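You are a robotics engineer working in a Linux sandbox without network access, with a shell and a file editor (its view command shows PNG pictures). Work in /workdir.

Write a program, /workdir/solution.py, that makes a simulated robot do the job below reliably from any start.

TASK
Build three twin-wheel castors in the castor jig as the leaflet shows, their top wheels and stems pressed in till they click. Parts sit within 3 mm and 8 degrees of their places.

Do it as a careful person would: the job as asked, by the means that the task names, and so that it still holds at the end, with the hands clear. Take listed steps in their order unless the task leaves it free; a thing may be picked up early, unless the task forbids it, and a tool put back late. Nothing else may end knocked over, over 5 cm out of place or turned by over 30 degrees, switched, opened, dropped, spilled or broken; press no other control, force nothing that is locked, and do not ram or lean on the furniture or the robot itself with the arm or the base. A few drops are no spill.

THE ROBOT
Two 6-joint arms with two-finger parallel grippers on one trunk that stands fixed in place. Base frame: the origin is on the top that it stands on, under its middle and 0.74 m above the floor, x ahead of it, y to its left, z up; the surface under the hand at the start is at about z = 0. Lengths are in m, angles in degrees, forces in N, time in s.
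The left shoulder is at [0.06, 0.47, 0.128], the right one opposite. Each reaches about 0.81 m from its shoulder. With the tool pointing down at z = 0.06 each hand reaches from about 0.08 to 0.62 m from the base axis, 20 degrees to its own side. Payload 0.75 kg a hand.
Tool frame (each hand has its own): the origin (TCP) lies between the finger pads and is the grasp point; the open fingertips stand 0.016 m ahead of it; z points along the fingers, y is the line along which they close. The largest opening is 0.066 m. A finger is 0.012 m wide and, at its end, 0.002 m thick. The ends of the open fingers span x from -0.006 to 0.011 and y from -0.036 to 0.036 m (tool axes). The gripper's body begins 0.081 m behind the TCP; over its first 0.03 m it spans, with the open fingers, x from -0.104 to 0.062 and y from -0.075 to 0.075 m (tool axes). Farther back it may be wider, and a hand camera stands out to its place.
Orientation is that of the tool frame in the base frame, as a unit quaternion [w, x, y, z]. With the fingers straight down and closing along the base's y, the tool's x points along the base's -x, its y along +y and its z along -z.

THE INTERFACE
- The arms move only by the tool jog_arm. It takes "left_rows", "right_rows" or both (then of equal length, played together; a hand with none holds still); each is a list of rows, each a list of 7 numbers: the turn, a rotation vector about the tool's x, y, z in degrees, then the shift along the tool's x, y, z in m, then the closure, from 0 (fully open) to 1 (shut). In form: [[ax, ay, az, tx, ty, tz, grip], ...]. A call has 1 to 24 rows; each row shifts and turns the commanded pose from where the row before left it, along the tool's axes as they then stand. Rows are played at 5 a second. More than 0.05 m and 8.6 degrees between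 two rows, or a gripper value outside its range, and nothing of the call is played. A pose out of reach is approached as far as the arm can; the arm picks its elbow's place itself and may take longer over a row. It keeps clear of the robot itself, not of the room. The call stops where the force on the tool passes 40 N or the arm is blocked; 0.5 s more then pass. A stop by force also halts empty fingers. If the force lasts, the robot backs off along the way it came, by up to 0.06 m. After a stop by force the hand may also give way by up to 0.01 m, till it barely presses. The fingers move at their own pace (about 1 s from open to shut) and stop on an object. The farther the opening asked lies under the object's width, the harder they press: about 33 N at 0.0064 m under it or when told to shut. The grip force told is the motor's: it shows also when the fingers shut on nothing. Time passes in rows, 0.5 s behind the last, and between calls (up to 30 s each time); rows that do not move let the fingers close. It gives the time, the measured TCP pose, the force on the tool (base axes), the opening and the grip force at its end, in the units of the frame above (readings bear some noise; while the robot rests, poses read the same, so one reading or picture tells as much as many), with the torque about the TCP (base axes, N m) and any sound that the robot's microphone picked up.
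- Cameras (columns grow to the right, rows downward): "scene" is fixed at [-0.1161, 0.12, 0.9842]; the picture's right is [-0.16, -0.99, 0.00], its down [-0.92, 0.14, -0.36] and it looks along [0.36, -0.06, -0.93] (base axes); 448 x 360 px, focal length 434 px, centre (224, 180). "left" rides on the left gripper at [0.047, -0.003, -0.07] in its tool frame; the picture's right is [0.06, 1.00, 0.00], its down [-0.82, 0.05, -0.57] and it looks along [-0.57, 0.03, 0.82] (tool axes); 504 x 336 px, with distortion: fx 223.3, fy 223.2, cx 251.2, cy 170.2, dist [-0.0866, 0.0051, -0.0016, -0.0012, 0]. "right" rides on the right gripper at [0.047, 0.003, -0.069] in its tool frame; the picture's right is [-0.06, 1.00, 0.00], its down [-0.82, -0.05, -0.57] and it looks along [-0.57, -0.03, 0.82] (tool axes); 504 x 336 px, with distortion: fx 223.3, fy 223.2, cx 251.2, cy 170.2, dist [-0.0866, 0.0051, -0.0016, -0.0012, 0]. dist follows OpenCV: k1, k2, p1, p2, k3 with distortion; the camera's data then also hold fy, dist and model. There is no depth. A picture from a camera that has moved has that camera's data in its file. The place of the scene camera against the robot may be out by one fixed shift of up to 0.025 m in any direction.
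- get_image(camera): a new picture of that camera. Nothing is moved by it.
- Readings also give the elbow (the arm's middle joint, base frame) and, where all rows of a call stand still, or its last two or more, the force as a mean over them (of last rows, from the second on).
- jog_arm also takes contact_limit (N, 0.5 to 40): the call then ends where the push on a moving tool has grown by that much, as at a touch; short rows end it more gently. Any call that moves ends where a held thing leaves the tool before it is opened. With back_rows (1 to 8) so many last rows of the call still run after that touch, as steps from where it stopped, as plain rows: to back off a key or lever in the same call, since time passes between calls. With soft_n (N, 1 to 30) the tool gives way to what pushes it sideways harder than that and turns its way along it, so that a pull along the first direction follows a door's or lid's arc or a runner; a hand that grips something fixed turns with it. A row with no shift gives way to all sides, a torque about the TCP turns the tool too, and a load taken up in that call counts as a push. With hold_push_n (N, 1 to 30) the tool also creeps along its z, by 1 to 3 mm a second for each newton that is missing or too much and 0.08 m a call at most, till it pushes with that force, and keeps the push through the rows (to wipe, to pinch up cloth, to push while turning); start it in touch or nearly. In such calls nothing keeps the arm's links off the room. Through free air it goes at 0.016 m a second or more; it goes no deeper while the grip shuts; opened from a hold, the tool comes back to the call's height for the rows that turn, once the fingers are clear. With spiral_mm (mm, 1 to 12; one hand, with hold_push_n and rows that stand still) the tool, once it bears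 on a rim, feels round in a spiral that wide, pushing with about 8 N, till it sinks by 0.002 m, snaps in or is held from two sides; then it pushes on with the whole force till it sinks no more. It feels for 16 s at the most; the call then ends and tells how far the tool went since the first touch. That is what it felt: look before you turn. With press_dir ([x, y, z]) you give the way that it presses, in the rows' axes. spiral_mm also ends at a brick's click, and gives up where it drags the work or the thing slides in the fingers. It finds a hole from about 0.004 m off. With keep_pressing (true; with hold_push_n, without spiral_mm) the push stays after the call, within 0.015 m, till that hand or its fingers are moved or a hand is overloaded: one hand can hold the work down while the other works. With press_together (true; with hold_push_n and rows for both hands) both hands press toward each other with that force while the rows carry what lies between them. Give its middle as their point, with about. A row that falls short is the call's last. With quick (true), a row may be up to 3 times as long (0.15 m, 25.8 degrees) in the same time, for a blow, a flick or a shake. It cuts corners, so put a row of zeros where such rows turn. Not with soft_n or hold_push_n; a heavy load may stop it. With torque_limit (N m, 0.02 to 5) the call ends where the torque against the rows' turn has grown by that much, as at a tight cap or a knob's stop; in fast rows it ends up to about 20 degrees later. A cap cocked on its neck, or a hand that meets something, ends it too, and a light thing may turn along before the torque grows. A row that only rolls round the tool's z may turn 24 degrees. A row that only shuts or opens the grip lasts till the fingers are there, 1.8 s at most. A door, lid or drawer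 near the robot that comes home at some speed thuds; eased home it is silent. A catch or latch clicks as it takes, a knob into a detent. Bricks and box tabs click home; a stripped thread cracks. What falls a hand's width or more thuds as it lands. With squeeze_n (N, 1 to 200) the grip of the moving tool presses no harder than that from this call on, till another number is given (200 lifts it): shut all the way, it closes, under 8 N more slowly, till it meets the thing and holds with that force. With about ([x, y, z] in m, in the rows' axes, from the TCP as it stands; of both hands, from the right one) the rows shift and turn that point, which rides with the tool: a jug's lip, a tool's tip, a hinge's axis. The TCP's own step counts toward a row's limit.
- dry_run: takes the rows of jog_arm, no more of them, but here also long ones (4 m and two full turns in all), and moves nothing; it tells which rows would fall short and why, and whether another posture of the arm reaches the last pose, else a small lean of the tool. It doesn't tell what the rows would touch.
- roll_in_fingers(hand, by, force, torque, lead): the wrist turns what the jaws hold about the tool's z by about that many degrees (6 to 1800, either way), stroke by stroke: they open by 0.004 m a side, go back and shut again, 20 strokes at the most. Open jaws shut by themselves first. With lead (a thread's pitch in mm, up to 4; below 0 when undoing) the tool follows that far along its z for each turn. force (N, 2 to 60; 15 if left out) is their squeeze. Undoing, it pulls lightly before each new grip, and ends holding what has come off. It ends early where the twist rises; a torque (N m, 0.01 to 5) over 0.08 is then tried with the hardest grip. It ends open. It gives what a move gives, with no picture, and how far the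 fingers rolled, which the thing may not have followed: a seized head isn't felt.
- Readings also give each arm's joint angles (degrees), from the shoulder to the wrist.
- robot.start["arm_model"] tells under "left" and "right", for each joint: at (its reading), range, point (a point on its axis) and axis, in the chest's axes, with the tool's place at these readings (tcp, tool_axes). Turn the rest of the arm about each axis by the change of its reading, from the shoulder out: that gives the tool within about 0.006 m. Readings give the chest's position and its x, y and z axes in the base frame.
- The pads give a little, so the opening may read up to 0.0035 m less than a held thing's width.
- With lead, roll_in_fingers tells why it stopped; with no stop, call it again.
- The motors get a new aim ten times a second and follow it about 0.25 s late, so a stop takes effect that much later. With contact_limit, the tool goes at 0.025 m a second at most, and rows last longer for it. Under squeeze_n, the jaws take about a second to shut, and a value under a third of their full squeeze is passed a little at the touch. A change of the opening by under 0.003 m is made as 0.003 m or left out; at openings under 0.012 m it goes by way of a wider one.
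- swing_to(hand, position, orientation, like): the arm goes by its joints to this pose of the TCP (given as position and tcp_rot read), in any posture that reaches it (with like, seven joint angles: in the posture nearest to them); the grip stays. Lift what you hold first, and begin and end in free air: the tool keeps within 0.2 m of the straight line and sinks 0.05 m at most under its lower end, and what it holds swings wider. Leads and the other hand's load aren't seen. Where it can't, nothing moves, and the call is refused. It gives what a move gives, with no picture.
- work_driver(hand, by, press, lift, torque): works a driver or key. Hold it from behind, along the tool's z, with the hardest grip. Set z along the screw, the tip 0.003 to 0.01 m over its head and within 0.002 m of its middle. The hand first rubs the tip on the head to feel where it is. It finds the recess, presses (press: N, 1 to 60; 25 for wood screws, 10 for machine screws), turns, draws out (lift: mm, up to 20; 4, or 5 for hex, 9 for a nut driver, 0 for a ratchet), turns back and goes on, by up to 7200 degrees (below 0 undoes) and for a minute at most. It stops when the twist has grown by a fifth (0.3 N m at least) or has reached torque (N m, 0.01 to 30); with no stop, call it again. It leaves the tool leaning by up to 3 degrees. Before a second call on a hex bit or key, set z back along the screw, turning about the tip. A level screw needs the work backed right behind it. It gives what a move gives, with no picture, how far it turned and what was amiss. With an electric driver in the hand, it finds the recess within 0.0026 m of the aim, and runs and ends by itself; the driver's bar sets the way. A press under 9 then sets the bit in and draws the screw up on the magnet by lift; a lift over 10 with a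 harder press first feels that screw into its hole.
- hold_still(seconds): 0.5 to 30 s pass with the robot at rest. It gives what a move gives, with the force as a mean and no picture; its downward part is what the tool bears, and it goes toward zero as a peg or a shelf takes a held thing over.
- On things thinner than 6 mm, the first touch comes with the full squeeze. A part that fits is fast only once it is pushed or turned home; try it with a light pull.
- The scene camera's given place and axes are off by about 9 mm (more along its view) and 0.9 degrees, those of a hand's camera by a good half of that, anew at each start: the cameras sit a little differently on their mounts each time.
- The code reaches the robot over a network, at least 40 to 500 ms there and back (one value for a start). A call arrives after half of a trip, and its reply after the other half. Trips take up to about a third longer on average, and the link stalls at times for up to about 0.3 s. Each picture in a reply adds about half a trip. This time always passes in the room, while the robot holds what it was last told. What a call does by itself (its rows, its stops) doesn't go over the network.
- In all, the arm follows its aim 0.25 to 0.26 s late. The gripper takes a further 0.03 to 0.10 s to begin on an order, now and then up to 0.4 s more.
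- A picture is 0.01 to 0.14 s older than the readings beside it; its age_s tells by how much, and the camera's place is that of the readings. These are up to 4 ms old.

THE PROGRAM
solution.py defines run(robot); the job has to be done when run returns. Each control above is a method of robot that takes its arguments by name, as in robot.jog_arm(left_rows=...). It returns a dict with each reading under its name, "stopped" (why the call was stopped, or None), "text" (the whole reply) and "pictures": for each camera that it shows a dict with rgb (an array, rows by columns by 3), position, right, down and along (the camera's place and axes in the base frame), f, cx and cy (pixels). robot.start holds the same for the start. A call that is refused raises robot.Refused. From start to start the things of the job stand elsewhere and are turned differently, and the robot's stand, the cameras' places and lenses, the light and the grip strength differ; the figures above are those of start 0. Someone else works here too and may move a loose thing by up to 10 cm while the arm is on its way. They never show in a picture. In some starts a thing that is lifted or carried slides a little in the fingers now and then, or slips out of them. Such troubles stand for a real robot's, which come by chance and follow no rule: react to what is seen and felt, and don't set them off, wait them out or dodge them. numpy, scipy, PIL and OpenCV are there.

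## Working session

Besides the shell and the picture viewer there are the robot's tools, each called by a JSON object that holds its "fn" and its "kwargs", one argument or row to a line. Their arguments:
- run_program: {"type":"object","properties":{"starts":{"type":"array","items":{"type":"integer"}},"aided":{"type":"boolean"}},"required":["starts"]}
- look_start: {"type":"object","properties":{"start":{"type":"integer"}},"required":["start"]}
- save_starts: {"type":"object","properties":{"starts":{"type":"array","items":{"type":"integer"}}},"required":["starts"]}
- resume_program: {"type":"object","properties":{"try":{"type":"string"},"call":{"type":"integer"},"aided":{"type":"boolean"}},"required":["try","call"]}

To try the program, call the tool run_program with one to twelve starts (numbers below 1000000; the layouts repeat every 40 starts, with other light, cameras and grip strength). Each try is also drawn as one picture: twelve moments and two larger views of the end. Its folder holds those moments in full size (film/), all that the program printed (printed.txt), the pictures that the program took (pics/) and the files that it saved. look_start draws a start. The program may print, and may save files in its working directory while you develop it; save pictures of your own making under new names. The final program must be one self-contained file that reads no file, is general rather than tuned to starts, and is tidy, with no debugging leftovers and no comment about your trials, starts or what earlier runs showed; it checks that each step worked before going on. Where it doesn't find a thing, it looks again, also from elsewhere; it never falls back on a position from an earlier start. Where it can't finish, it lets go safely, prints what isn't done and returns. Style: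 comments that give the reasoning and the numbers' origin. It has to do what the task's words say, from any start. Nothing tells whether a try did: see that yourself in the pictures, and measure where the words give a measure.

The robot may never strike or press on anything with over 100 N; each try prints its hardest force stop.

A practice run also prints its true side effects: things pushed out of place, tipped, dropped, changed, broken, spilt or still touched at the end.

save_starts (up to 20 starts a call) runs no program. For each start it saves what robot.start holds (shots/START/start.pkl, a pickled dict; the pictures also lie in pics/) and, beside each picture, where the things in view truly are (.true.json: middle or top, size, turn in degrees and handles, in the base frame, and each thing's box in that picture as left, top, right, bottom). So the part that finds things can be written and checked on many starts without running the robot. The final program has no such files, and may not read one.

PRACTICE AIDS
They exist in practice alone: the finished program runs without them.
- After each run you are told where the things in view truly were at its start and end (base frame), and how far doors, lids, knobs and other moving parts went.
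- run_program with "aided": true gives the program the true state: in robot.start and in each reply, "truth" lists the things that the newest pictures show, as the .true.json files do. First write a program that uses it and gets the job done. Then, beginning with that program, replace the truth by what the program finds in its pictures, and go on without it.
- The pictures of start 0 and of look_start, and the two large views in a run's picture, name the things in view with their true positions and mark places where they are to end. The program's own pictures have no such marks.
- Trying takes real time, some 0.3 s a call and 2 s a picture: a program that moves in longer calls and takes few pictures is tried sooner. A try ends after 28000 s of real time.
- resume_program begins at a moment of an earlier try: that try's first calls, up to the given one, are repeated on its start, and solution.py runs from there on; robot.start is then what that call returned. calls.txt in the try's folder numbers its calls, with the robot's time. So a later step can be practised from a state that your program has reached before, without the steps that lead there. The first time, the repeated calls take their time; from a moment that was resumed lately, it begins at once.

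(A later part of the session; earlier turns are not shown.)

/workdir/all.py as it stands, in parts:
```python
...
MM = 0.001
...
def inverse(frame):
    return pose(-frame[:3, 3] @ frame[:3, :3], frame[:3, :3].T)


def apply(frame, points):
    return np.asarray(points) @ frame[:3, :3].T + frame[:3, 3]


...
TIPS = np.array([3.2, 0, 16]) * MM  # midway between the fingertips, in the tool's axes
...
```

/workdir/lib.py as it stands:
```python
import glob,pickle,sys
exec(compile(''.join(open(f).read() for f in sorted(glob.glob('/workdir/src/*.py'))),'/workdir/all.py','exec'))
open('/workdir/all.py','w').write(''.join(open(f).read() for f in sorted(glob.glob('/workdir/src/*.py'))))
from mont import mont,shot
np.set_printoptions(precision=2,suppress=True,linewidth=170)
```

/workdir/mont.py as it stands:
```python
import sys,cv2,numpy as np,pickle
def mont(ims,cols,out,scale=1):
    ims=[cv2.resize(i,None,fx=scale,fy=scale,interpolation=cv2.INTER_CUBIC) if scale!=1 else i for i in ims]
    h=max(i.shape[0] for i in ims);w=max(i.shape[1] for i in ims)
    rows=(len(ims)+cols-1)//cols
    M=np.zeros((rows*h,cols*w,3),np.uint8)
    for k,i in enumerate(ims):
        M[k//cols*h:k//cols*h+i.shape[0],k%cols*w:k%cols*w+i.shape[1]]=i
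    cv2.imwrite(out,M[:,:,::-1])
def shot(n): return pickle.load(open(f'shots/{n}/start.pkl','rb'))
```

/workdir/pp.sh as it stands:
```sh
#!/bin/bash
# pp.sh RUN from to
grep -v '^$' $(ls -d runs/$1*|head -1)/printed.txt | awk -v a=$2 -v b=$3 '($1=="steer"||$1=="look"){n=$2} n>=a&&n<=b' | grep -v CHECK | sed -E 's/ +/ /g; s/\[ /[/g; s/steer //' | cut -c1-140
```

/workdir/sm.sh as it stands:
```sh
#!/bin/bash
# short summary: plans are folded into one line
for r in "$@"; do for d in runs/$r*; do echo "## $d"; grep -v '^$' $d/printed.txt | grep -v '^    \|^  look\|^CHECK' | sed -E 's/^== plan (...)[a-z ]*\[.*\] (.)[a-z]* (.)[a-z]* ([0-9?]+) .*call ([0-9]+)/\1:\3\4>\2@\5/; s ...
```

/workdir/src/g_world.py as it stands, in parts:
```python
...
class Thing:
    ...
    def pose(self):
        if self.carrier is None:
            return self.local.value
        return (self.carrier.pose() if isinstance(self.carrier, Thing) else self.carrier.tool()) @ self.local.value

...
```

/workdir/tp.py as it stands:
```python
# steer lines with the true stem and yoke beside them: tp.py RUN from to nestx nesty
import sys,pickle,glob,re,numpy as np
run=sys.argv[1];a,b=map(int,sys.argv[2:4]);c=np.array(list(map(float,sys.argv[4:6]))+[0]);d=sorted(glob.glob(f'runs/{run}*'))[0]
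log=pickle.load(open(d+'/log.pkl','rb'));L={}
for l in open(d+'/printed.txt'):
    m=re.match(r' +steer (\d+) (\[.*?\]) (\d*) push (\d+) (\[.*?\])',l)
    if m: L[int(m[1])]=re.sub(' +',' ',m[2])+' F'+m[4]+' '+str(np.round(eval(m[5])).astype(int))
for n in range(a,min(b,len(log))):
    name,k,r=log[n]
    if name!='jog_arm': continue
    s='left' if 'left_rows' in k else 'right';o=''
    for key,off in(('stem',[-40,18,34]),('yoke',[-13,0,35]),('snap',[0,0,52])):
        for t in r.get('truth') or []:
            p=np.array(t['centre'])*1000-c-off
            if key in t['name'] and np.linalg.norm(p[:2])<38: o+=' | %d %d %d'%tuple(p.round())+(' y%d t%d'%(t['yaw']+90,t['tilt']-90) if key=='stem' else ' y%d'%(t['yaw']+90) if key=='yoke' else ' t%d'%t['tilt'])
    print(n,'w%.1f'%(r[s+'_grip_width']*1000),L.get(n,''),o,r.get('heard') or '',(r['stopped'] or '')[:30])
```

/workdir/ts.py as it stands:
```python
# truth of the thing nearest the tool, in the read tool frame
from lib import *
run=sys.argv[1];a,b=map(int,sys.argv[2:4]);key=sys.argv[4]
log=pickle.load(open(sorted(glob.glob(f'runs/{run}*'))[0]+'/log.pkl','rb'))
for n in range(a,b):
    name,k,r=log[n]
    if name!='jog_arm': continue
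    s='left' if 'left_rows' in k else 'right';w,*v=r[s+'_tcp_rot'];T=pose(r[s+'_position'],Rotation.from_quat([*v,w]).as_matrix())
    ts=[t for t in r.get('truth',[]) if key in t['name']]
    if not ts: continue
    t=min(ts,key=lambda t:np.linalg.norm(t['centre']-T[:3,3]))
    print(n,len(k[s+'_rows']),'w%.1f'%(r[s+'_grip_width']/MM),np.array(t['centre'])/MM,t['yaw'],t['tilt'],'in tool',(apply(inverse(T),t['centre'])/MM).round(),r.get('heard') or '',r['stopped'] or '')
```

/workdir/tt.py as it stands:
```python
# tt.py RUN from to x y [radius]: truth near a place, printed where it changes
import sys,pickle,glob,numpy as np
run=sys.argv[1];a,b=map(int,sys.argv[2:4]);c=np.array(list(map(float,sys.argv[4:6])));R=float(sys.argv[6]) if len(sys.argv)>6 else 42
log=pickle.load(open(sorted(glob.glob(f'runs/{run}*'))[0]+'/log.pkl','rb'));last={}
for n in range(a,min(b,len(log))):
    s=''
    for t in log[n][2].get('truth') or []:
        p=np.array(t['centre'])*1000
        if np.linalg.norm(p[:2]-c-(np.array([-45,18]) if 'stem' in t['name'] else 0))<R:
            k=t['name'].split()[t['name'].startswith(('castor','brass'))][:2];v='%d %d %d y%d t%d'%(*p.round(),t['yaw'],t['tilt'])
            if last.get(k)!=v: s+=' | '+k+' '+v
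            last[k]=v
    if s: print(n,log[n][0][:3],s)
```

{"fn": "run_program", "kwargs": {
  "starts": [1,4,5,6,9,17],
  "aided": true
}}

```text
start 1: the program ran to its end; ended at 4 s after 2 calls; force stops 0; side effects: none; picture: runs/022_start1/film.png
truly, at the start (base frame, m): axle wheel middle [0.335, 0.006, 0.021], turned 126.0 degrees; brass bush middle [0.326, 0.065, 0.008], turned 104.0 degrees; castor yoke middle [0.329, 0.225, 0.008], turned -60.0 degrees; axle wheel middle [0.231, 0.271, 0.021], turned -20.0 degrees; castor yoke middle [0.35, 0.344, 0.008], turned -82.0 degrees; axle wheel middle [0.242, 0.436, 0.021], turned -34.0 degrees; castor yoke middle [0.442, 0.364, 0.008], turned -92.0 degrees; snap wheel middle [0.101, -0.083, 0.008], turned -26.0 degrees; castor stem middle [0.187, -0.164, 0.021], turned -90.0 degrees; snap wheel middle [0.097, -0.321, 0.008], turned 72.0 degrees; castor stem middle [0.187, -0.211, 0.021], turned -90.0 degrees; snap wheel middle [0.385, -0.339, 0.008], turned 99.0 degrees; castor stem middle [0.187, -0.256, 0.021], turned -90.0 degrees; leaflet middle [0.533, 0.028, 0.133], turned -96.0 degrees
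truly, at the end (base frame, m): axle wheel middle [0.335, 0.006, 0.021], turned 126.0 degrees; brass bush middle [0.326, 0.065, 0.008], turned 104.0 degrees; castor yoke middle [0.329, 0.225, 0.008], turned -60.0 degrees; axle wheel middle [0.231, 0.271, 0.021], turned -20.0 degrees; castor yoke middle [0.35, 0.344, 0.008], turned -82.0 degrees; axle wheel middle [0.242, 0.436, 0.021], turned -34.0 degrees; castor yoke middle [0.442, 0.364, 0.008], turned -92.0 degrees; snap wheel middle [0.101, -0.083, 0.008], turned -26.0 degrees; castor stem middle [0.187, -0.164, 0.021], turned -90.0 degrees; snap wheel middle [0.097, -0.321, 0.008], turned 72.0 degrees; castor stem middle [0.187, -0.211, 0.021], turned -90.0 degrees; snap wheel middle [0.385, -0.339, 0.008], turned 99.0 degrees; castor stem middle [0.187, -0.256, 0.021], turned -90.0 degrees; leaflet middle [0.533, 0.028, 0.133], turned -96.0 degrees

start 4: the program ran to its end; ended at 4 s after 2 calls; force stops 0; side effects: none; picture: runs/022_start4/film.png
truly, at the start (base frame, m): axle wheel middle [0.522, 0.352, 0.021], turned 43.0 degrees; brass bush middle [0.129, 0.296, 0.008], turned 131.0 degrees; castor yoke middle [0.374, 0.225, 0.008], turned -89.0 degrees; axle wheel middle [0.295, 0.337, 0.021], turned -112.0 degrees; castor yoke middle [0.399, 0.388, 0.008], turned -100.0 degrees; axle wheel middle [0.165, 0.167, 0.021], turned -13.0 degrees; brass bush middle [0.379, 0.1, 0.008], turned 124.0 degrees; castor yoke middle [0.301, 0.502, 0.008], turned -77.0 degrees; snap wheel middle [0.377, -0.049, 0.008], turned -149.0 degrees; castor stem middle [0.237, -0.115, 0.021], turned -90.0 degrees; snap wheel middle [0.337, -0.151, 0.008], turned 173.0 degrees; castor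 stem middle [0.237, -0.161, 0.021], turned -90.0 degrees; snap wheel middle [0.298, -0.308, 0.008], turned -162.0 degrees; castor stem middle [0.237, -0.206, 0.021], turned -90.0 degrees; leaflet middle [0.544, 0.046, 0.133], turned -92.0 degrees
truly, at the end (base frame, m): axle wheel middle [0.522, 0.352, 0.021], turned 43.0 degrees; brass bush middle [0.129, 0.296, 0.008], turned 131.0 degrees; castor yoke middle [0.374, 0.225, 0.008], turned -89.0 degrees; axle wheel middle [0.295, 0.337, 0.021], turned -112.0 degrees; castor yoke middle [0.399, 0.388, 0.008], turned -100.0 degrees; axle wheel middle [0.165, 0.167, 0.021], turned -13.0 degrees; brass bush middle [0.379, 0.1, 0.008], turned 124.0 degrees; castor yoke middle [0.301, 0.502, 0.008], turned -77.0 degrees; snap wheel middle [0.377, -0.049, 0.008], turned -149.0 degrees; castor stem middle [0.237, -0.115, 0.021], turned -90.0 degrees; snap wheel middle [0.337, -0.151, 0.008], turned 173.0 degrees; castor stem middle [0.237, -0.161, 0.021], turned -90.0 degrees; snap wheel middle [0.298, -0.308, 0.008], turned -162.0 degrees; castor stem middle [0.237, -0.206, 0.021], turned -90.0 degrees; leaflet middle [0.544, 0.046, 0.133], turned -92.0 degrees

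start 5: the program ran to its end; ended at 865 s after 526 calls; force stops 0; side effects: none; picture: runs/022_start5/film.png
truly, at the start (base frame, m): axle wheel middle [0.159, 0.217, 0.021], turned -28.0 degrees; brass bush middle [0.535, 0.293, 0.008], turned -56.0 degrees; castor yoke middle [0.268, 0.176, 0.008], turned -119.0 degrees; axle wheel middle [0.593, 0.186, 0.021], turned -66.0 degrees; brass bush middle [0.404, 0.387, 0.008], turned 83.0 degrees; castor yoke middle [0.367, 0.218, 0.008], turned -100.0 degrees; axle wheel middle [0.228, 0.087, 0.021], turned -116.0 degrees; castor yoke middle [0.331, 0.394, 0.008], turned -68.0 degrees; snap wheel middle [0.043, -0.177, 0.008], turned -141.0 degrees; castor stem middle [0.237, -0.215, 0.021], turned -90.0 degrees; snap wheel middle [0.243, -0.488, 0.008], turned 37.0 degrees; castor stem middle [0.237, -0.261, 0.021], turned -90.0 degrees; snap wheel middle [0.352, -0.178, 0.008], turned 61.0 degrees; castor stem middle [0.237, -0.306, 0.021], turned -90.0 degrees; leaflet middle [0.557, -0.082, 0.133], turned -96.0 degrees
truly, at the end (base frame, m): axle wheel middle [0.306, 0.0, 0.033], turned -13.0 degrees; castor yoke middle [0.293, -0.085, 0.035], turned -94.0 degrees; axle wheel middle [0.306, 0.085, 0.033], turned 110.0 degrees; castor yoke middle [0.293, -0.001, 0.035], turned -90.0 degrees; axle wheel middle [0.306, -0.085, 0.033], turned -131.0 degrees; castor yoke middle [0.293, 0.085, 0.035], turned -91.0 degrees; snap wheel middle [0.306, -0.085, 0.052], turned -169.0 degrees; castor stem middle [0.263, -0.065, 0.033], turned -95.0 degrees; snap wheel middle [0.306, 0.0, 0.052], turned 96.0 degrees; castor stem middle [0.266, 0.103, 0.034], turned -90.0 degrees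; snap wheel middle [0.306, 0.085, 0.052], turned 58.0 degrees; castor stem middle [0.265, 0.017, 0.034], turned -89.0 degrees; leaflet middle [0.557, -0.082, 0.133], turned -96.0 degrees

start 6: the program ran to its end; ended at 887 s after 597 calls; force stops 0; side effects: none; picture: runs/022_start6/film.png
truly, at the start (base frame, m): axle wheel middle [0.156, 0.077, 0.021], turned -40.0 degrees; brass bush middle [0.251, 0.289, 0.008], turned -34.0 degrees; castor yoke middle [0.241, 0.186, 0.008], turned -92.0 degrees; axle wheel middle [0.046, 0.273, 0.021], turned 36.0 degrees; brass bush middle [0.309, 0.39, 0.008], turned 26.0 degrees; castor yoke middle [0.351, 0.178, 0.008], turned -118.0 degrees; axle wheel middle [0.477, 0.225, 0.021], turned -35.0 degrees; castor yoke middle [0.306, 0.272, 0.008], turned -83.0 degrees; snap wheel middle [0.361, -0.132, 0.008], turned -25.0 degrees; castor stem middle [0.187, -0.264, 0.021], turned -90.0 degrees; snap wheel middle [0.327, -0.236, 0.008], turned 58.0 degrees; castor stem middle [0.187, -0.311, 0.021], turned -90.0 degrees; snap wheel middle [0.001, -0.252, 0.008], turned -10.0 degrees; castor stem middle [0.187, -0.356, 0.021], turned -90.0 degrees; leaflet middle [0.535, -0.106, 0.133], turned -94.0 degrees
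truly, at the end (base frame, m): axle wheel middle [0.256, -0.135, 0.033], turned -54.0 degrees; castor yoke middle [0.243, -0.135, 0.035], turned -90.0 degrees; axle wheel middle [0.256, -0.05, 0.033], turned 51.0 degrees; castor yoke middle [0.243, -0.051, 0.035], turned -90.0 degrees; axle wheel middle [0.256, 0.035, 0.033], turned -107.0 degrees; castor yoke middle [0.243, 0.034, 0.035], turned -90.0 degrees; snap wheel middle [0.256, -0.05, 0.052], turned -54.0 degrees; castor stem middle [0.215, -0.117, 0.034], turned -90.0 degrees; snap wheel middle [0.256, 0.035, 0.052], turned 74.0 degrees; castor stem middle [0.215, -0.033, 0.034], turned -89.0 degrees; snap wheel middle [0.256, -0.135, 0.052], turned -54.0 degrees; castor stem middle [0.215, 0.053, 0.034], turned -90.0 degrees

start 9: the program ran to its end; ended at 3 s after 2 calls; force stops 0; side effects: none; picture: runs/022_start9/film.png
truly, at the start (base frame, m): axle wheel middle [0.275, 0.069, 0.021], turned -111.0 degrees; brass bush middle [0.098, 0.118, 0.008], turned -37.0 degrees; castor yoke middle [0.33, 0.197, 0.008], turned -72.0 degrees; axle wheel middle [0.369, 0.38, 0.021], turned 51.0 degrees; castor yoke middle [0.233, 0.224, 0.008], turned -109.0 degrees; axle wheel middle [0.071, 0.267, 0.021], turned 170.0 degrees; brass bush middle [0.281, 0.002, 0.008], turned 126.0 degrees; castor yoke middle [0.246, 0.377, 0.008], turned -68.0 degrees; snap wheel middle [0.117, -0.017, 0.008], turned 20.0 degrees; castor stem middle [0.137, -0.214, 0.021], turned -90.0 degrees; snap wheel middle [-0.021, -0.3, 0.008], turned 63.0 degrees; castor stem middle [0.137, -0.261, 0.021], turned -90.0 degrees; snap wheel middle [0.317, -0.094, 0.008], turned 44.0 degrees; castor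 stem middle [0.137, -0.306, 0.021], turned -90.0 degrees; leaflet middle [0.506, 0.034, 0.133], turned -93.0 degrees
truly, at the end (base frame, m): axle wheel middle [0.275, 0.069, 0.021], turned -111.0 degrees; brass bush middle [0.098, 0.118, 0.008], turned -37.0 degrees; castor yoke middle [0.33, 0.197, 0.008], turned -72.0 degrees; axle wheel middle [0.369, 0.38, 0.021], turned 51.0 degrees; castor yoke middle [0.233, 0.224, 0.008], turned -109.0 degrees; axle wheel middle [0.071, 0.267, 0.021], turned 170.0 degrees; brass bush middle [0.281, 0.002, 0.008], turned 126.0 degrees; castor yoke middle [0.246, 0.377, 0.008], turned -68.0 degrees; snap wheel middle [0.117, -0.017, 0.008], turned 20.0 degrees; castor stem middle [0.137, -0.214, 0.021], turned -90.0 degrees; snap wheel middle [-0.021, -0.3, 0.008], turned 63.0 degrees; castor stem middle [0.137, -0.261, 0.021], turned -90.0 degrees; snap wheel middle [0.317, -0.094, 0.008], turned 44.0 degrees; castor stem middle [0.137, -0.306, 0.021], turned -90.0 degrees; leaflet middle [0.506, 0.034, 0.133], turned -93.0 degrees

start 17: the program ran to its end; ended at 1035 s after 529 calls; force stops 0; side effects: none; picture: runs/022_start17/film.png
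truly, at the start (base frame, m): axle wheel middle [0.182, -0.101, 0.021], turned 99.0 degrees; brass bush middle [0.251, 0.306, 0.008], turned 159.0 degrees; castor yoke middle [0.423, 0.139, 0.008], turned -100.0 degrees; axle wheel middle [0.529, 0.258, 0.021], turned 20.0 degrees; brass bush middle [0.462, 0.237, 0.008], turned 57.0 degrees; castor yoke middle [0.391, 0.247, 0.008], turned -109.0 degrees; axle wheel middle [0.282, 0.187, 0.021], turned 48.0 degrees; brass bush middle [0.383, 0.003, 0.008], turned -24.0 degrees; castor yoke middle [0.3, 0.387, 0.008], turned -112.0 degrees; snap wheel middle [0.219, 0.046, 0.008], turned -177.0 degrees; castor stem middle [0.237, -0.215, 0.021], turned -90.0 degrees; snap wheel middle [0.38, -0.112, 0.008], turned 173.0 degrees; castor stem middle [0.237, -0.261, 0.021], turned -90.0 degrees; snap wheel middle [0.252, -0.397, 0.008], turned -37.0 degrees; castor stem middle [0.237, -0.306, 0.021], turned -90.0 degrees; leaflet middle [0.533, -0.123, 0.133], turned -86.0 degrees
truly, at the end (base frame, m): axle wheel middle [0.306, -0.085, 0.033], turned 80.0 degrees; castor yoke middle [0.293, -0.085, 0.035], turned -90.0 degrees; axle wheel middle [0.305, 0.0, 0.033], turned -11.0 degrees; castor yoke middle [0.293, -0.001, 0.035], turned -89.0 degrees; axle wheel middle [0.305, 0.084, 0.033], turned 46.0 degrees; castor yoke middle [0.292, 0.085, 0.035], turned -90.0 degrees; snap wheel middle [0.305, 0.084, 0.052], turned 135.0 degrees; castor stem middle [0.265, 0.017, 0.034], turned -90.0 degrees; snap wheel middle [0.305, 0.0, 0.052], turned -129.0 degrees; castor stem middle [0.264, 0.103, 0.034], turned -90.0 degrees; snap wheel middle [0.306, -0.085, 0.052], turned -20.0 degrees; castor stem middle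 [0.265, -0.067, 0.034], turned -90.0 degrees
```

```bash
cd /workdir; ./sm.sh 022
```

```text
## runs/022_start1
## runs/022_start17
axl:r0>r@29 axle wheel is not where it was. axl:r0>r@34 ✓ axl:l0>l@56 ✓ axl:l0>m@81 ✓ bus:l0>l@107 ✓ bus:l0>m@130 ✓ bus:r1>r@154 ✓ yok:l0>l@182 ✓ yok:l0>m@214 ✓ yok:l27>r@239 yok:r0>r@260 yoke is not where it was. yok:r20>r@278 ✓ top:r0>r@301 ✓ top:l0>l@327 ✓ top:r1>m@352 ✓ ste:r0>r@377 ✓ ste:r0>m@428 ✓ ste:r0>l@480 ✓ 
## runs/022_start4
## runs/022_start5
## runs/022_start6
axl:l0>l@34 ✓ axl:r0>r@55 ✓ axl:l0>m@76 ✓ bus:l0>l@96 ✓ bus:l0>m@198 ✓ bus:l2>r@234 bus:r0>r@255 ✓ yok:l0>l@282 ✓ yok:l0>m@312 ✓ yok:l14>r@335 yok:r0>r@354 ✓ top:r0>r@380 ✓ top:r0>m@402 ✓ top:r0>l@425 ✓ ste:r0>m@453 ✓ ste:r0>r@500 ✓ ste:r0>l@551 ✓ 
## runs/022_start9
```

```bash
cd /workdir && python tp.py 022_start5 434 480 305 -85 | cut -c1-125; python tp.py 021_start0 28 48 305 -85 | cut -c1-125; python - <<'EOF'
import pickle,numpy as np
for n in range(40):
    s=pickle.load(open(f'shots/{n}/start.pkl','rb'))
    if n in (0,1,4,9) or abs(s['right_position'][1]+.15)>.03 or abs(s['left_position'][1]-.16)>.03: print(n,np.round(s['left_position'],2),np.round(s['right_position'],2),np.round(s['right_joint angles']))
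EOF
```

```text
434 w14.4 [ 1. -0.4 0.8 0.9 -0.8 -0.5] F0 [-2 -4  2]  | -21 -1 1 y1 t1 | -1 0 0 y0 | 0 0 0 t0  
435 w14.4 [-0.4 0.7 0.6 1.2 -0.2 -0.9] F0 [-3 -1  3]  | -23 0 1 y1 t0 | -1 0 0 y0 | 0 0 0 t0  
436 w14.4 [-0.4 -0.5 0.3 -2. -0.5 0.2] F0 [-5 -8  0]  | -17 -1 0 y2 t1 | -1 0 0 y0 | 0 0 0 t0  
437 w14.4 [ 1.7 2.8 1.9 -1. -0.9 -0.4] F0 [-2 -3  2]  | -10 2 2 y1 t1 | 1 1 1 y-4 | 1 0 0 t0  
438 w14.4 [-1.4 0.6 -0.2 -1.2 0. 0.2] F0 [-5 -6  3]  | -9 0 0 y2 t0 | 1 0 0 y-1 | 0 0 0 t0  
439 w14.4   | -8 0 0 y2 t0 | 1 0 0 y-1 | 1 0 0 t0  
440 w27.2   | -10 1 -3 y-4 t14 | 1 0 0 y-1 | 0 0 0 t0  
441 w27.2   | -10 1 -3 y-4 t14 | 1 0 0 y-1 | 0 0 0 t0  
443 w22.4   | -10 1 -3 y-4 t14 | 1 0 0 y-1 | 0 0 0 t0  
445 w22.4 [-0.2 0.8 0.4 -0.1 -0.1 0.5] F0 [0 1 4]  | -10 1 -3 y-4 t14 | 1 0 0 y-1 | 0 0 0 t0  
446 w22.4 [-0.2 -1. -0.7 -1.4 0.3 0.8] F0 [0 1 4]  | -10 1 -3 y-4 t14 | 1 0 0 y-1 | 0 0 0 t0  
447 w22.4 [-0.8 -0.8 -0.8 -1.1 0.7 0.5] F0 [ 3  8 -3]  | -10 1 -3 y-4 t14 | 1 0 0 y-1 | 0 0 0 t0  
448 w22.4 [-0.6 -0.5 -0.3 -1. 0.7 0.5] F0 [ 3 10 -3]  | -10 1 -3 y-4 t14 | 1 0 0 y-1 | 0 0 0 t0  
450 w9.6   | -10 0 -4 y-3 t14 | 1 0 0 y0 | 1 0 0 t0  
451 w9.6 [ 0.8 2.9 3.4 2.9 -0.5 0.2] F0 [-2 -1 -6]  | -9 3 1 y-2 t6 | 1 1 1 y-4 | 0 0 0 t0  
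452 w9.6 [ 0.5 2.1 1.2 2.3 -0.2 0.5] F0 [-4 -5  2]  | -10 2 -1 y-1 t6 | 1 1 0 y-3 | 0 0 0 t0  
453 w9.6 [ 0.2 0.6 0.4 1.8 -0.1 0.6] F0 [-4 -5  2]  | -10 0 -2 y-1 t6 | 1 0 0 y0 | 0 0 0 t0  
454 w9.6 [ 3.1 0. 0.9 0.2 -0.4 -0.2] F1 [-4 -8  1]  | -6 0 -1 y-2 t6 | 1 -1 0 y0 | 1 0 0 t0  
455 w9.6 [ 1. 0.6 1.1 -0. -0.1 0.3] F2 [-9 -8  1]  | -4 0 -1 y-2 t6 | 2 0 0 y-1 | 1 0 0 t0  
456 w9.6 [-0.3 1.8 0.9 0.2 -0.2 0. ] F4 [ -9 -10   0]  | -3 2 -1 y-2 t6 | 2 0 0 y-2 | 1 0 0 t0  
457 w9.6 [-0.4 2.5 1.2 0.3 -0.3 0.1] F7 [-8  1  5]  | -3 2 -1 y-2 t6 | 2 0 0 y-3 | 1 0 0 t1  
458 w9.6 [-0.9 2.8 1.1 0.4 -0.3 0.4] F9 [-14  -8   5]  | -3 2 -1 y-2 t6 | 2 1 1 y-3 | 1 0 0 t1  
459 w9.6 [-0.2 3.7 1. 0.5 -0.4 0. ] F11 [-15  -7   3]  | -2 3 -1 y-3 t6 | 2 1 1 y-4 | 1 0 0 t1  
460 w9.6 [-0.7 3.9 0.9 0.4 -0.3 0.5] F13 [-18  -6   3]  | -2 3 -1 y-3 t5 | 2 1 1 y-4 | 1 0 0 t1  
461 w9.6 [-0.8 3.9 1. 0.5 -0.3 0.5] F15 [-13   5   8]  | -2 3 -1 y-3 t5 | 2 1 1 y-4 | 1 0 0 t1  
462 w9.6 [-1. 4. 1. 0.5 -0.4 0.4] F16 [-22  -7   4]  | -2 3 -1 y-3 t5 | 2 1 1 y-5 | 1 0 0 t1  
463 w9.6 [-0.4 4. 1.1 0.5 -0.5 0.4] F18 [-24  -9   5]  | -1 3 -1 y-3 t5 | 2 1 1 y-5 | 1 0 0 t1  
464 w9.6 [-0.3 4. 0.9 0.4 -0.5 0.4] F20 [-24  -6   9]  | -1 3 -1 y-3 t5 | 2 1 1 y-5 | 1 0 0 t1  
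465 w9.6 [-0.9 3.9 0.9 0.4 -0.5 0.5] F22 [-27  -8   8]  | -1 3 -1 y-2 t5 | 3 0 1 y-5 | 1 0 0 t1  
466 w9.6 [-0.6 4. 1.1 0.4 -0.7 0.4] F24 [-26  -3  11]  | -1 3 -1 y-2 t4 | 3 0 0 y-5 | 1 0 0 t1  
467 w9.6   | -2 2 0 y-2 t4 | 2 0 0 y-4 | 1 0 0 t0  stopped in row 2 (right hand):
468 w22.4   | -2 2 -1 y-5 t6 | 1 0 0 y-4 | 1 0 0 t0  
470 w22.4 [ 2.6 3.1 9.7 1.3 -0.4 0.2] F0 [ 1  2 -5]  | -2 2 -1 y-5 t6 | 1 0 0 y-4 | 1 0 0 t0  
471 w22.4 [1.4 1.5 6.9 0.6 0. 0.2] F0 [-3 -4  1]  | -2 2 -1 y-5 t6 | 1 0 0 y-4 | 1 0 0 t0  
472 w22.4 [1.1 0.4 4.9 0.2 0.1 0.2] F0 [-2 -5 -1]  | -2 2 -1 y-5 t6 | 1 0 0 y-4 | 1 0 0 t0  
473 w22.4 [0.4 1.3 3.3 0.1 0.3 0.4] F0 [ 0 -4  2]  | -2 2 -1 y-5 t6 | 1 0 0 y-4 | 1 0 0 t0  
474 w22.4 [-0.5 -0.7 0.8 -0.7 0.5 0.4] F0 [ -4 -10  -1]  | -2 2 -1 y-5 t6 | 1 0 0 y-4 | 1 0 0 t0  
476 w0.0   | -2 2 -1 y-5 t6 | 1 0 0 y-4 | 1 0 0 t0  
477 w23.0   | -2 2 -1 y-5 t6 | 1 0 0 y-4 | 1 0 0 t0  
478 w23.0   | -2 2 -1 y-5 t6 | 1 0 0 y-4 | 1 0 0 t0  
29 w9.3   | -7 -2 -1 y0 t7 | 0 -2 0 y2 | 0 0 0 t0  
30 w9.3 [1.2 0.8 1.6 0.6 0.1 0.3] F0 [ -5 -10   0]  | -6 0 1 y0 t0 | 0 0 0 y-1 | 0 0 0 t0  
31 w9.3 [0.5 1. 1.3 0.7 0.4 0.1] F0 [-3 -5  0]  | -6 1 1 y0 t0 | 0 0 0 y-1 | 0 0 0 t0  
32 w9.3 [0.5 1. 1.2 0.7 0.4 0.1] F0 [-3 -5  0]  | -6 1 1 y0 t0 | 0 0 0 y-1 | 0 0 0 t0  
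33 w9.3 [0.6 1.1 1.2 0.7 0.4 0.1] F0 [-4 -5  1]  | -6 1 1 y0 t0 | 0 0 0 y-1 | 0 0 0 t0  
34 w9.3 [0.1 0.2 0.1 0.1 0.6 0. ] F0 [-4 -7  1]  | -7 0 0 y0 t0 | 0 0 0 y0 | 0 0 0 t0  
35 w9.3 [ 1.8 -0.8 0.6 0. -0.2 -0.4] F1 [ 4 10  0]  | -4 -1 0 y-1 t0 | 1 -1 0 y0 | 1 0 0 t0  
36 w9.3 [ 2.1 -0.7 1.3 0.1 -0.2 -0.1] F2 [-6 -8  0]  | -1 -1 1 y0 t0 | 1 -1 0 y0 | 1 0 0 t0  
37 w9.3 [ 0.4 2.3 1.2 0. -0.1 0.2] F4 [-10  -7   1]  | 1 2 1 y0 t0 | 2 0 0 y-3 | 1 0 0 t0  
38 w9.6 [-0.7 2.6 -0.4 0.2 -0.2 0.2] F7 [-3 11  4]  | 1 2 0 y-1 t2 | 2 1 0 y-3 | 1 0 0 t0  
39 w9.6 [-0.9 2.7 -0.4 0.2 -0.2 0.2] F9 [-9  2  2]  | 1 2 0 y-1 t2 | 2 1 0 y-3 | 1 0 0 t0  
40 w9.6 [-0.9 2.9 -0.4 0.3 -0.4 0.3] F11 [-14   0   4]  | 1 2 0 y-1 t2 | 2 1 0 y-3 | 1 0 0 t0  
41 w9.6 [-1.1 3.5 -0.3 0.3 -0.4 0.3] F13 [-18  -8   4]  | 2 2 0 y-1 t2 | 2 1 0 y-4 | 1 0 0 t0  
42 w9.6 [-0.5 3.9 -0.5 0.5 -0.5 0.3] F14 [-14   6   8]  | 2 2 0 y-2 t3 | 3 1 0 y-4 | 1 0 0 t0  
43 w9.6 [-0.8 3.9 -0.5 0.5 -0.4 0.2] F16 [-22  -8   4]  | 2 2 0 y-2 t3 | 3 1 0 y-4 | 1 0 0 t0  
44 w9.6 [-0.8 4.1 -0.5 0.5 -0.4 0.2] F18 [-23  -8   6]  | 2 2 0 y-2 t3 | 3 1 0 y-4 | 1 0 0 t0  
45 w9.6 [-0.8 4.3 -0.7 0.4 -0.5 0.2] F20 [-25  -5   7]  | 3 2 0 y-2 t3 | 3 1 0 y-5 | 1 0 0 t0  
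46 w9.6 [-0.5 4.3 -0.3 0.5 -0.5 0.2] F22 [-22   2   9]  | 3 3 0 y-2 t2 | 3 0 0 y-4 | 1 0 0 t0 snap 
47 w9.6 [ 2.5 0.1 3.9 0.9 1.5 -1.2] F0 [-14   9  -3]  | 3 -1 5 y-1 t-1 | 4 -2 3 y-2 | 3 -2 1 t4  
0 [0.31 0.17 0.26] [ 0.32 -0.14  0.25] [ 51.  13.   0.  68.   0. 100.  51.]
1 [0.29 0.3  0.28] [ 0.29 -0.    0.22] [ 64.  43.   0.  26.   0. 113.  64.]
2 [0.34 0.11 0.22] [ 0.32 -0.14  0.22] [52. 14.  0. 73.  0. 94. 51.]
3 [0.34 0.11 0.22] [ 0.32 -0.15  0.27] [ 51.  12.   0.  66.   0. 104.  50.]
4 [0.34 0.3  0.26] [ 0.29 -0.01  0.22] [ 64.  36.   0.  38.   0. 108.  63.]
5 [0.37 0.19 0.22] [ 0.31 -0.16  0.22] [51.  9.  0. 80.  0. 92. 50.]
7 [0.28 0.07 0.27] [ 0.35 -0.23  0.22] [40.  4.  0. 87.  0. 91. 39.]
8 [0.29 0.   0.22] [ 0.38 -0.44  0.26] [ 6. -6.  0. 90.  0. 97.  6.]
9 [0.4  0.45 0.27] [ 0.35 -0.04  0.22] [ 56.  39.   0.  32.   0. 110.  55.]
10 [0.33 0.26 0.27] [ 0.29 -0.01  0.22] [ 64.  37.   0.  36.   0. 108.  63.]
11 [0.38 0.28 0.22] [ 0.28 -0.06  0.27] [ 62.  27.   0.  42.   0. 112.  61.]
12 [0.33 0.11 0.22] [ 0.27 -0.1   0.27] [ 60.  16.   0.  60.   0. 105.  60.]
13 [0.31 0.17 0.26] [ 0.28 -0.07  0.27] [ 61.  22.   0.  52.   0. 107.  61.]
14 [0.27 0.23 0.31] [ 0.29 -0.03  0.26] [ 63.  39.   0.  23.   0. 119.  62.]
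15 [0.28 0.22 0.32] [ 0.34 -0.07  0.22] [ 55.  30.   0.  48.   0. 103.  54.]
16 [0.3  0.19 0.25] [ 0.34 -0.09  0.22] [ 54.  25.   0.  56.   0. 100.  53.]
17 [0.36 0.21 0.22] [ 0.34 -0.1   0.22] [53. 23.  0. 60.  0. 98. 53.]
18 [0.4  0.47 0.25] [ 0.35 -0.37  0.26] [18. -9.  0. 94.  0. 95. 18.]
19 [0.27 0.1  0.28] [ 0.33 -0.12  0.22] [52. 17.  0. 69.  0. 95. 52.]
20 [0.3  0.19 0.27] [ 0.34 -0.1   0.22] [53. 23.  0. 59.  0. 99. 53.]
21 [0.34 0.09 0.24] [ 0.38 -0.26  0.22] [33.  5.  0. 86.  0. 91. 32.]
24 [0.3  0.29 0.31] [ 0.29 -0.02  0.22] [ 63.  33.   0.  43.   0. 105.  62.]
25 [0.33 0.12 0.22] [ 0.31 -0.16  0.28] [ 50.  10.   0.  68.   0. 103.  50.]
26 [0.34 0.1  0.22] [ 0.31 -0.16  0.28] [ 50.  10.   0.  66.   0. 105.  50.]
28 [0.33 0.13 0.22] [ 0.34 -0.1   0.22] [53. 21.  0. 62.  0. 98. 52.]
29 [0.35 0.04 0.22] [ 0.35 -0.23  0.22] [40.  4.  0. 86. -0. 91. 40.]
30 [0.29 0.21 0.32] [ 0.35 -0.05  0.22] [ 55.  35.   0.  39.   0. 107.  55.]
31 [0.35 0.06 0.22] [ 0.32 -0.27  0.28] [ 38.  -4.   0.  84.   0. 101.  38.]
32 [0.27 0.23 0.33] [ 0.29 -0.02  0.22] [ 63.  35.   0.  39.   0. 107.  63.]
33 [0.29 0.2  0.27] [ 0.33 -0.11  0.26] [ 53.  22.   0.  54.   0. 105.  52.]
34 [0.34 0.09 0.22] [ 0.35 -0.23  0.22] [40.  3.  0. 88.  0. 90. 39.]
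35 [0.29 0.02 0.22] [ 0.33 -0.26  0.25] [38. -4.  0. 89. -0. 95. 38.]
36 [0.32 0.27 0.3 ] [0.29 0.   0.22] [ 64.  43.   0.  25.   0. 113.  64.]
37 [ 0.29 -0.    0.22] [ 0.33 -0.25  0.26] [38. -1.  0. 84.  0. 98. 38.]
38 [0.34 0.11 0.24] [ 0.36 -0.21  0.22] [41.  8.  0. 81.  0. 92. 41.]
39 [0.29 0.01 0.22] [ 0.32 -0.27  0.3 ] [ 37.  -5.   0.  82.   0. 104.  37.]
```

```bash
cd /workdir && cat > sn.sh <<'EOF'
#!/bin/bash
for d in runs/$1*; do echo -n "$d: "; grep -E 'snap|look' $d/printed.txt | awk '$1=="look"{s=substr($3,1,1)} /snap/{sub(/.*steer [0-9]+ \[ */,"");y=$2;z=$3;sub(/.*push /,"");f=$1;sub(/.* z /,""); if($1>40) printf "T%s ",f; else printf "| %s%s y%s z%s ",s,f,y,z}'; echo; done
EOF
chmod +x sn.sh; ./sn.sh 022; ./pp.sh 022_start6 104 135 | cut -c1-110; python tt.py 022_start6 100 135 255 35 | cut -c1-100;  ./pp.sh 022_start17 29 36;  ./pp.sh 022_start17 250 279
```

```text
runs/022_start1: 
runs/022_start17: T16 T16 T16 | r20 y2.6 z0.4 | r18 y3. z-0.7 | l14 y0.1 z-0.4 
runs/022_start4: 
runs/022_start5: T16 T16 T20 | r18 y3.7 z-0.6 | l16 y0.3 z-0. 
runs/022_start6: T16 T16 T16 | r20 y3.1 z-0.6 | r20 y2.6 z-0.5 | l14 y1.1 z0.8 
runs/022_start9: 
 look 105 left ji to ax* bu* le to ax* held [1.2 0. -3.8 0.4 -1.9 0. ] 12.2
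 106 [-0.1 0.3 0.8 -0.1 0.6 0.1] 1234 push 0 [-4.9, 11.9, -1.5] z 57.6 x 247.5 
 107 [0.7 -1.4 3.4 -1. 0.2 0.1] 234 push 0 [2.3, -7.0, 11.3] z 55.5 x 248.3 
 108 [-1. 0.8 -0.8 0. 0.8 0.2] 134 push 0 [-0.8, -0.5, 3.0] z 49.2 x 246.5 
 109 [0.2 -0.6 0.5 -0.7 0.3 0.1] 234 push 0 [2.3, -6.3, 5.9] z 44.2 x 247.7 
 110 [0.4 -0.6 4.8 -0.7 0.4 0.1] 134 push 0 [-1.1, 0.4, 7.8] z 43.6 x 247.9 
 111 [0.3 -0.7 1.9 -0.5 -0.2 0.2] 012345 push 1 [1.8, -0.9, 7.0] z 40.0 x 247.9 
 112 [-0.1 -0.7 3.6 -0.1 -0.1 0.2] 134 push 0 [-1.4, 5.7, 5.5] z 38.1 x 247.4 
 113 [0.1 -0.6 2.7 -0.1 -0.1 0.2] 134 push 0 [0.8, -0.8, 6.3] z 35.3 x 247.6 
 114 [-0.2 -0.3 3.7 0.1 0. 0.2] 134 push 0 [0.1, 3.4, 7.1] z 33.5 x 247.4 
 115 [-0.2 -0.4 3.3 0.3 0.1 0.2] 134 push 0 [-1.4, 5.9, 6.2] z 31.3 x 247.4 
 116 [-0.2 -0.1 4.6 0.1 0. 0.1] 234 push 0 [1.1, -2.5, 15.1] z 30.4 x 247.3 
 117 [-0.2 -0. 5. -0.1 -0.1 -0. ] 012345 push 1 [1.3, -4.5, 13.2] z 30.3 x 247.3 
 118 [-0.1 -0.1 5. -0.3 -0.1 0.1] 012345 push 3 [-2.6, 2.6, 12.6] z 30.2 x 247.4 
 119 [-0.1 -0.2 4.7 -0.3 -0.1 0.1] 012345 push 4 [0.7, -2.9, 16.6] z 29.9 x 247.5 
 122 [0.2 0.4 0.9 0.4 0. -0. ] 134 push 0 [-2.5, 8.0, -0.9] z 52.1 x 247.8 
 123 [0.3 0.1 -0.3 0.7 0.1 -0. ] 134 push 0 [-3.1, 8.8, 1.1] z 46.2 x 247.9 
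 124 [0.5 0.2 -0.5 0.2 0. -0.1] 234 push 0 [1.1, -1.8, 3.6] z 40.2 x 248.0 
 125 [0.3 -0.2 0. 0.3 0.1 -0.1] 134 push 0 [0.2, -1.3, 3.9] z 34.7 x 247.8 
 126 [0. -0.3 1.5 0.3 0.2 -0. ] 134 push 0 [0.1, 1.0, 3.9] z 30.7 x 247.6 
 127 [0.1 -0.2 4.7 0. 0.1 -0. ] 234 push 0 [1.2, -3.6, 13.6] z 29.9 x 247.6 
 128 [0.1 -0.2 4.7 0.1 -0. -0. ] 012345 push 1 [2.7, -4.8, 13.1] z 29.9 x 247.7 
 129 [0.1 -0.1 4.7 -0.3 -0.1 -0. ] 012345 push 3 [0.9, -3.5, 15.1] z 29.9 x 247.7 
 130 [0.2 -0.2 4.6 -0.4 -0.1 -0. ] 012345 push 4 [1.4, -4.4, 16.2] z 29.9 x 247.7 
 133 [1.1 -1.2 4.5 -0.1 -0. -0.1] 134 push 0 [-4.2, 7.6, 5.8] z 55.5 x 247.4 
 134 [0.1 0.5 -2.6 -0. 0. -0.1] 012345 push 1 [0.7, -0.5, 2.7] z 47.4 x 246.3 
 135 [0.6 -0.7 0.2 0. -0.1 0.2] 134 push 0 [1.2, 1.9, 2.9] z 42.1 x 246.8 
100 get  | ax 255 35 33 y-108 t0
104 jog  | bu 255 36 75 y-100 t1
106 jog  | bu 255 34 62 y-100 t3
107 jog  | bu 256 32 60 y-99 t6 | ax 255 34 33 y-108 t0
108 jog  | bu 255 35 54 y-99 t7 | ax 255 35 33 y-108 t0
109 jog  | bu 256 33 49 y-99 t6 | ax 255 34 34 y-109 t1
110 jog  | bu 256 33 48 y-98 t6 | ax 255 34 34 y-109 t2
111 jog  | bu 256 33 45 y-98 t6
112 jog  | bu 255 33 43 y-98 t5
113 jog  | bu 255 33 40 y-98 t6
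114 jog  | bu 255 34 39 y-98 t5
115 jog  | bu 255 34 36 y-98 t5
116 jog  | bu 255 34 35 y-98 t3 | ax 255 34 33 y-109 t0
117 jog  | bu 255 34 35 y-98 t2
119 jog  | bu 255 34 35 y-98 t1
120 jog  | ax 255 34 33 y-108 t0
121 jog  | bu 255 34 62 y-98 t1
122 jog  | bu 255 34 57 y-98 t2 | ax 255 34 33 y-109 t0
123 jog  | bu 256 34 52 y-98 t2
124 jog  | bu 256 34 46 y-98 t2
125 jog  | bu 255 34 40 y-98 t2 | ax 255 34 33 y-108 t1
126 jog  | bu 255 33 36 y-98 t2 | ax 255 34 34 y-108 t1
127 jog  | bu 255 34 35 y-98 t0 | ax 255 34 33 y-108 t0
132 jog  | bu 254 34 62 y-98 t1
133 jog  | bu 255 33 61 y-98 t0 | ax 255 34 33 y-107 t0
134 jog  | bu 254 35 53 y-98 t3 | ax 254 35 33 y-107 t0
 look 30 right le to 
Setback: the axle wheel is not where it was.
 look 33 left ji ax to ax ax bu bu bu yo yo st st le yo 
== plan axle wheel [173.44 -101.36] right right 0 0.8s call 34
 look 36 right ji ax to ax 
 look 252 left ji to yo* held [0. 0. 0. -0.1 0.5 0. ] 39.1
 254 [0.1 0.1 0.3 0.3 -0.1 -0.4] 134 push 0 [-0.1, 6.6, 2.2] z 0.8 x 130.1 
 255 [0.1 -1.7 1.5 -0.1 -0.2 -0.7] 134 push 0 [1.2, 3.3, 3.9] z 0.0 x 130.1 
 look 259 left ji to yo 
== plan yoke [130.61 51.49] right right 0 0.3s call 260
 look 263 right ji to yo* le st 
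Setback: the yoke is not where it was.
 look 266 left ji to ax* yo* st st le to to st yo* 
 look 268 left ji ax* to st st le to to st yo* 
 look 273 right ji to yo* 
 look 277 left ji ax* to yo* st st le to to st yo* yo 
== plan yoke [76.65 -29.75] right right 20 0.3s call 278
```

```bash
cd /workdir && python ts.py 022_start6 98 108 bush; ./pp.sh 022_start6 96 104 | cut -c1-110; python viz.py 022_start6 100 103 105 -100 -103 -105;  grep -H held runs/022*/printed.txt | grep -E '\[.*[ \[-](1\.[5-9]|[2-9]\.|1[0-9]\.)[0-9]?.*\]' | sed -E 's/printed.txt//; s/ (left|right) .*held//' | cut -c1-120
```

```text
98 7 w25.7 [251. 289.   8.] -34.0 0 in tool [ 5.  9. 27.]  
99 2 w25.7 [251. 289.   8.] -34.0 0 in tool [ 4.  9. 14.]  
101 3 w12.2 [251. 289.   8.] -42.0 0 in tool [ 4.  9. 14.]  
102 7 w12.2 [252. 288.  34.] -42.0 0 in tool [ 3.  9. 13.]  
104 15 w12.2 [255.  36.  75.] -100.0 1 in tool [12.  9. 12.]  
106 2 w12.2 [255.  34.  62.] -100.0 3 in tool [13.  8. 12.]  
107 2 w12.2 [256.  32.  60.] -99.0 6 in tool [12.  9. 12.]  
 look 97 left bu bu yo yo 
 99 [-0.3 0.3 0.4 -0.2 0. -0. ] 1234 push 0 [0.7, -0.6, 3.6] z 5.8 x 235.5 
 look 100 left bu yo yo 
 look 103 left bu* bu yo yo held [-0.1 -0. -0.1 -0.2 -1.1 0. ] 12.2
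runs/022_start17/:  look 310 [ 0.3 -0.   6.1  0.5  0.5  0. ] 48.3
runs/022_start5/:  look 130 [ 0.2  0.  -0.9  0.1  1.6  0. ] 12.8
runs/022_start6/:  look 105 [ 1.2  0.  -3.8  0.4 -1.9  0. ] 12.2
runs/022_start6/:  look 242 [ 1.2 -0.1 -3.5 -0.1 -3.5  0.2] 12.4
```

View /workdir/v/a.png

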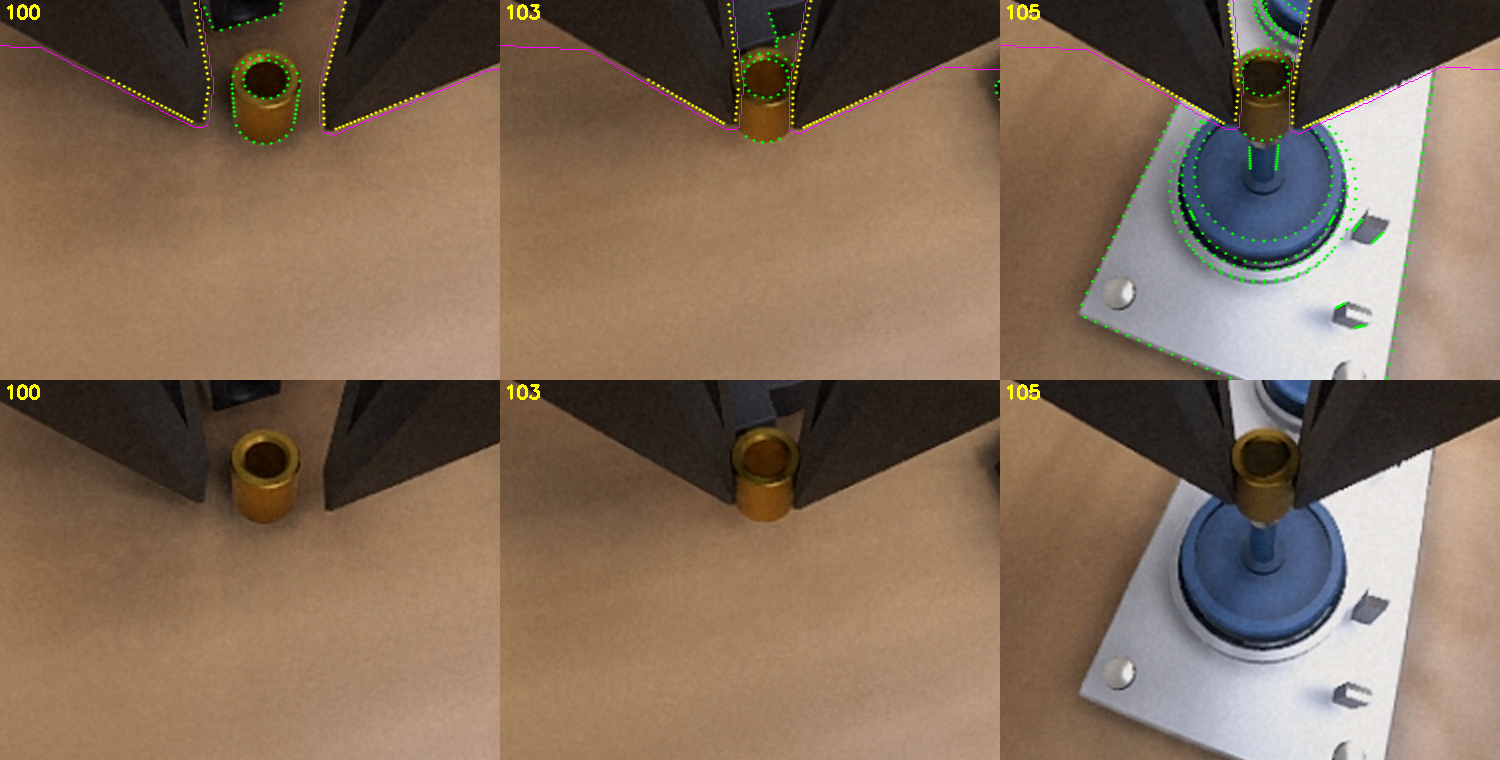

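```bash
cd /workdir && python ts.py 022_start17 304 318 snap; cat > tsl.py <<'EOF'
# height of the held part against the TCP, per pick: shows true slides
from lib import *
for d in sorted(glob.glob(f'runs/{sys.argv[1]}*')):
    log=pickle.load(open(d+'/log.pkl','rb'));last=None
    for n,(name,k,r) in enumerate(log):
        if name!='jog_arm': continue
        s='left' if 'left_rows' in k else 'right';w,*v=r[s+'_tcp_rot'];T=pose(r[s+'_position'],Rotation.from_quat([*v,w]).as_matrix())
        if r['stopped'] or r.get('heard') not in(None,'','snap'): print(d,n,r['stopped'],r.get('heard'))
        if k[s+'_rows'][-1][6]<1 or not r.get('truth'): last=None;continue
        t=min(r['truth'],key=lambda t:np.linalg.norm(t['centre']-apply(T,TIPS)+Z*0)+(1 if last and t['name']!=last[0] else 0));p=apply(inverse(T),t['centre'])/MM
        if last and t['name']==last[0] and (abs(p[2]-last[1][2])>3.2 or abs(r[s+'_grip_width']-last[3])>.0012): print(d,n,t['name'],len(k[s+'_rows']),last[1].round(),'->',p.round(),'tilt',last[2],t['tilt'],'w',last[3],r[s+'_grip_width'])
        last=t['name'],p,t['tilt'],r[s+'_grip_width']
EOF
python tsl.py 02; python viz.py 022_start17 307 310 312
```

```text
304 2 w61.9 [ 252. -397.    8.] -37.0 0 in tool [ 5.  3. 12.]  
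306 3 w49.0 [ 253. -397.    8.] -37.0 0 in tool [ 3.  3. 12.]  
307 7 w49.0 [ 252. -397.   32.] -37.0 0 in tool [ 3.  4. 13.]  
309 16 w48.3 [303. -86.  65.] -18.0 2 in tool [ 5.  2. 17.]  
311 2 w48.3 [306. -83.  65.] -19.0 1 in tool [ 5.  2. 18.]  
312 2 w48.3 [305. -85.  65.] -19.0 1 in tool [ 6.  2. 18.]  
313 2 w48.3 [306. -84.  60.] -19.0 1 in tool [ 5.  2. 18.]  
314 2 w48.3 [306. -83.  60.] -19.0 2 in tool [ 5.  2. 17.]  
315 2 w48.3 [306. -83.  60.] -19.0 3 in tool [ 5.  2. 17.]  
316 2 w48.3 [306. -83.  59.] -19.0 6 in tool [ 5.  2. 17.]  
317 2 w48.3 [305. -85.  55.] -19.0 6 in tool [ 5.  2. 16.]  
runs/022_start17 309 snap wheel 16 [ 3.  4. 13.] -> [ 5.  2. 17.] tilt 0 2 w 0.049 0.0483
runs/022_start5 467 stopped in row 2 (right hand): the arm was blocked; the commanded pose is now the measured one None
runs/022_start6 243 brass bush 17 [ 7.  4. 17.] -> [16.  8. 11.] tilt 0 4 w 0.0124 0.0124Traceback (most recent call last):
  File "/workdir/viz.py", line 60, in <module>
    ims.append(raw(run,int(a[1:])) if a[0]=='c' else label(draw(relook(run,int(a[1:])),1),a) if a[0]=='f' else label(np.rot90(picture(run,int(a[1:]))['rgb'],2).copy(),a) if a[0]=='r' else near(run,abs(int(a)),a[0]!='-'))
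                                                                                                                                                                                            ~~~~^^^^^^^^^^^^^^^^^^^^^^^^^^^
  File "/workdir/viz.py", line 51, in near
    lk=relook(run,n);x0,y0,x1,y1=box
  File "/workdir/viz.py", line 44, in relook
    arm=loads(open(rundir(run)+'/look_%04d.bin'%n,'rb').read());lk=Look(arm.world,arm,picture(run,n))
              ~~~~^^^^^^^^^^^^^^^^^^^^^^^^^^^^^^^^^^^^^
FileNotFoundError: [Errno 2] No such file or directory: '/workdir/runs/022_start17/look_0307.bin'
```

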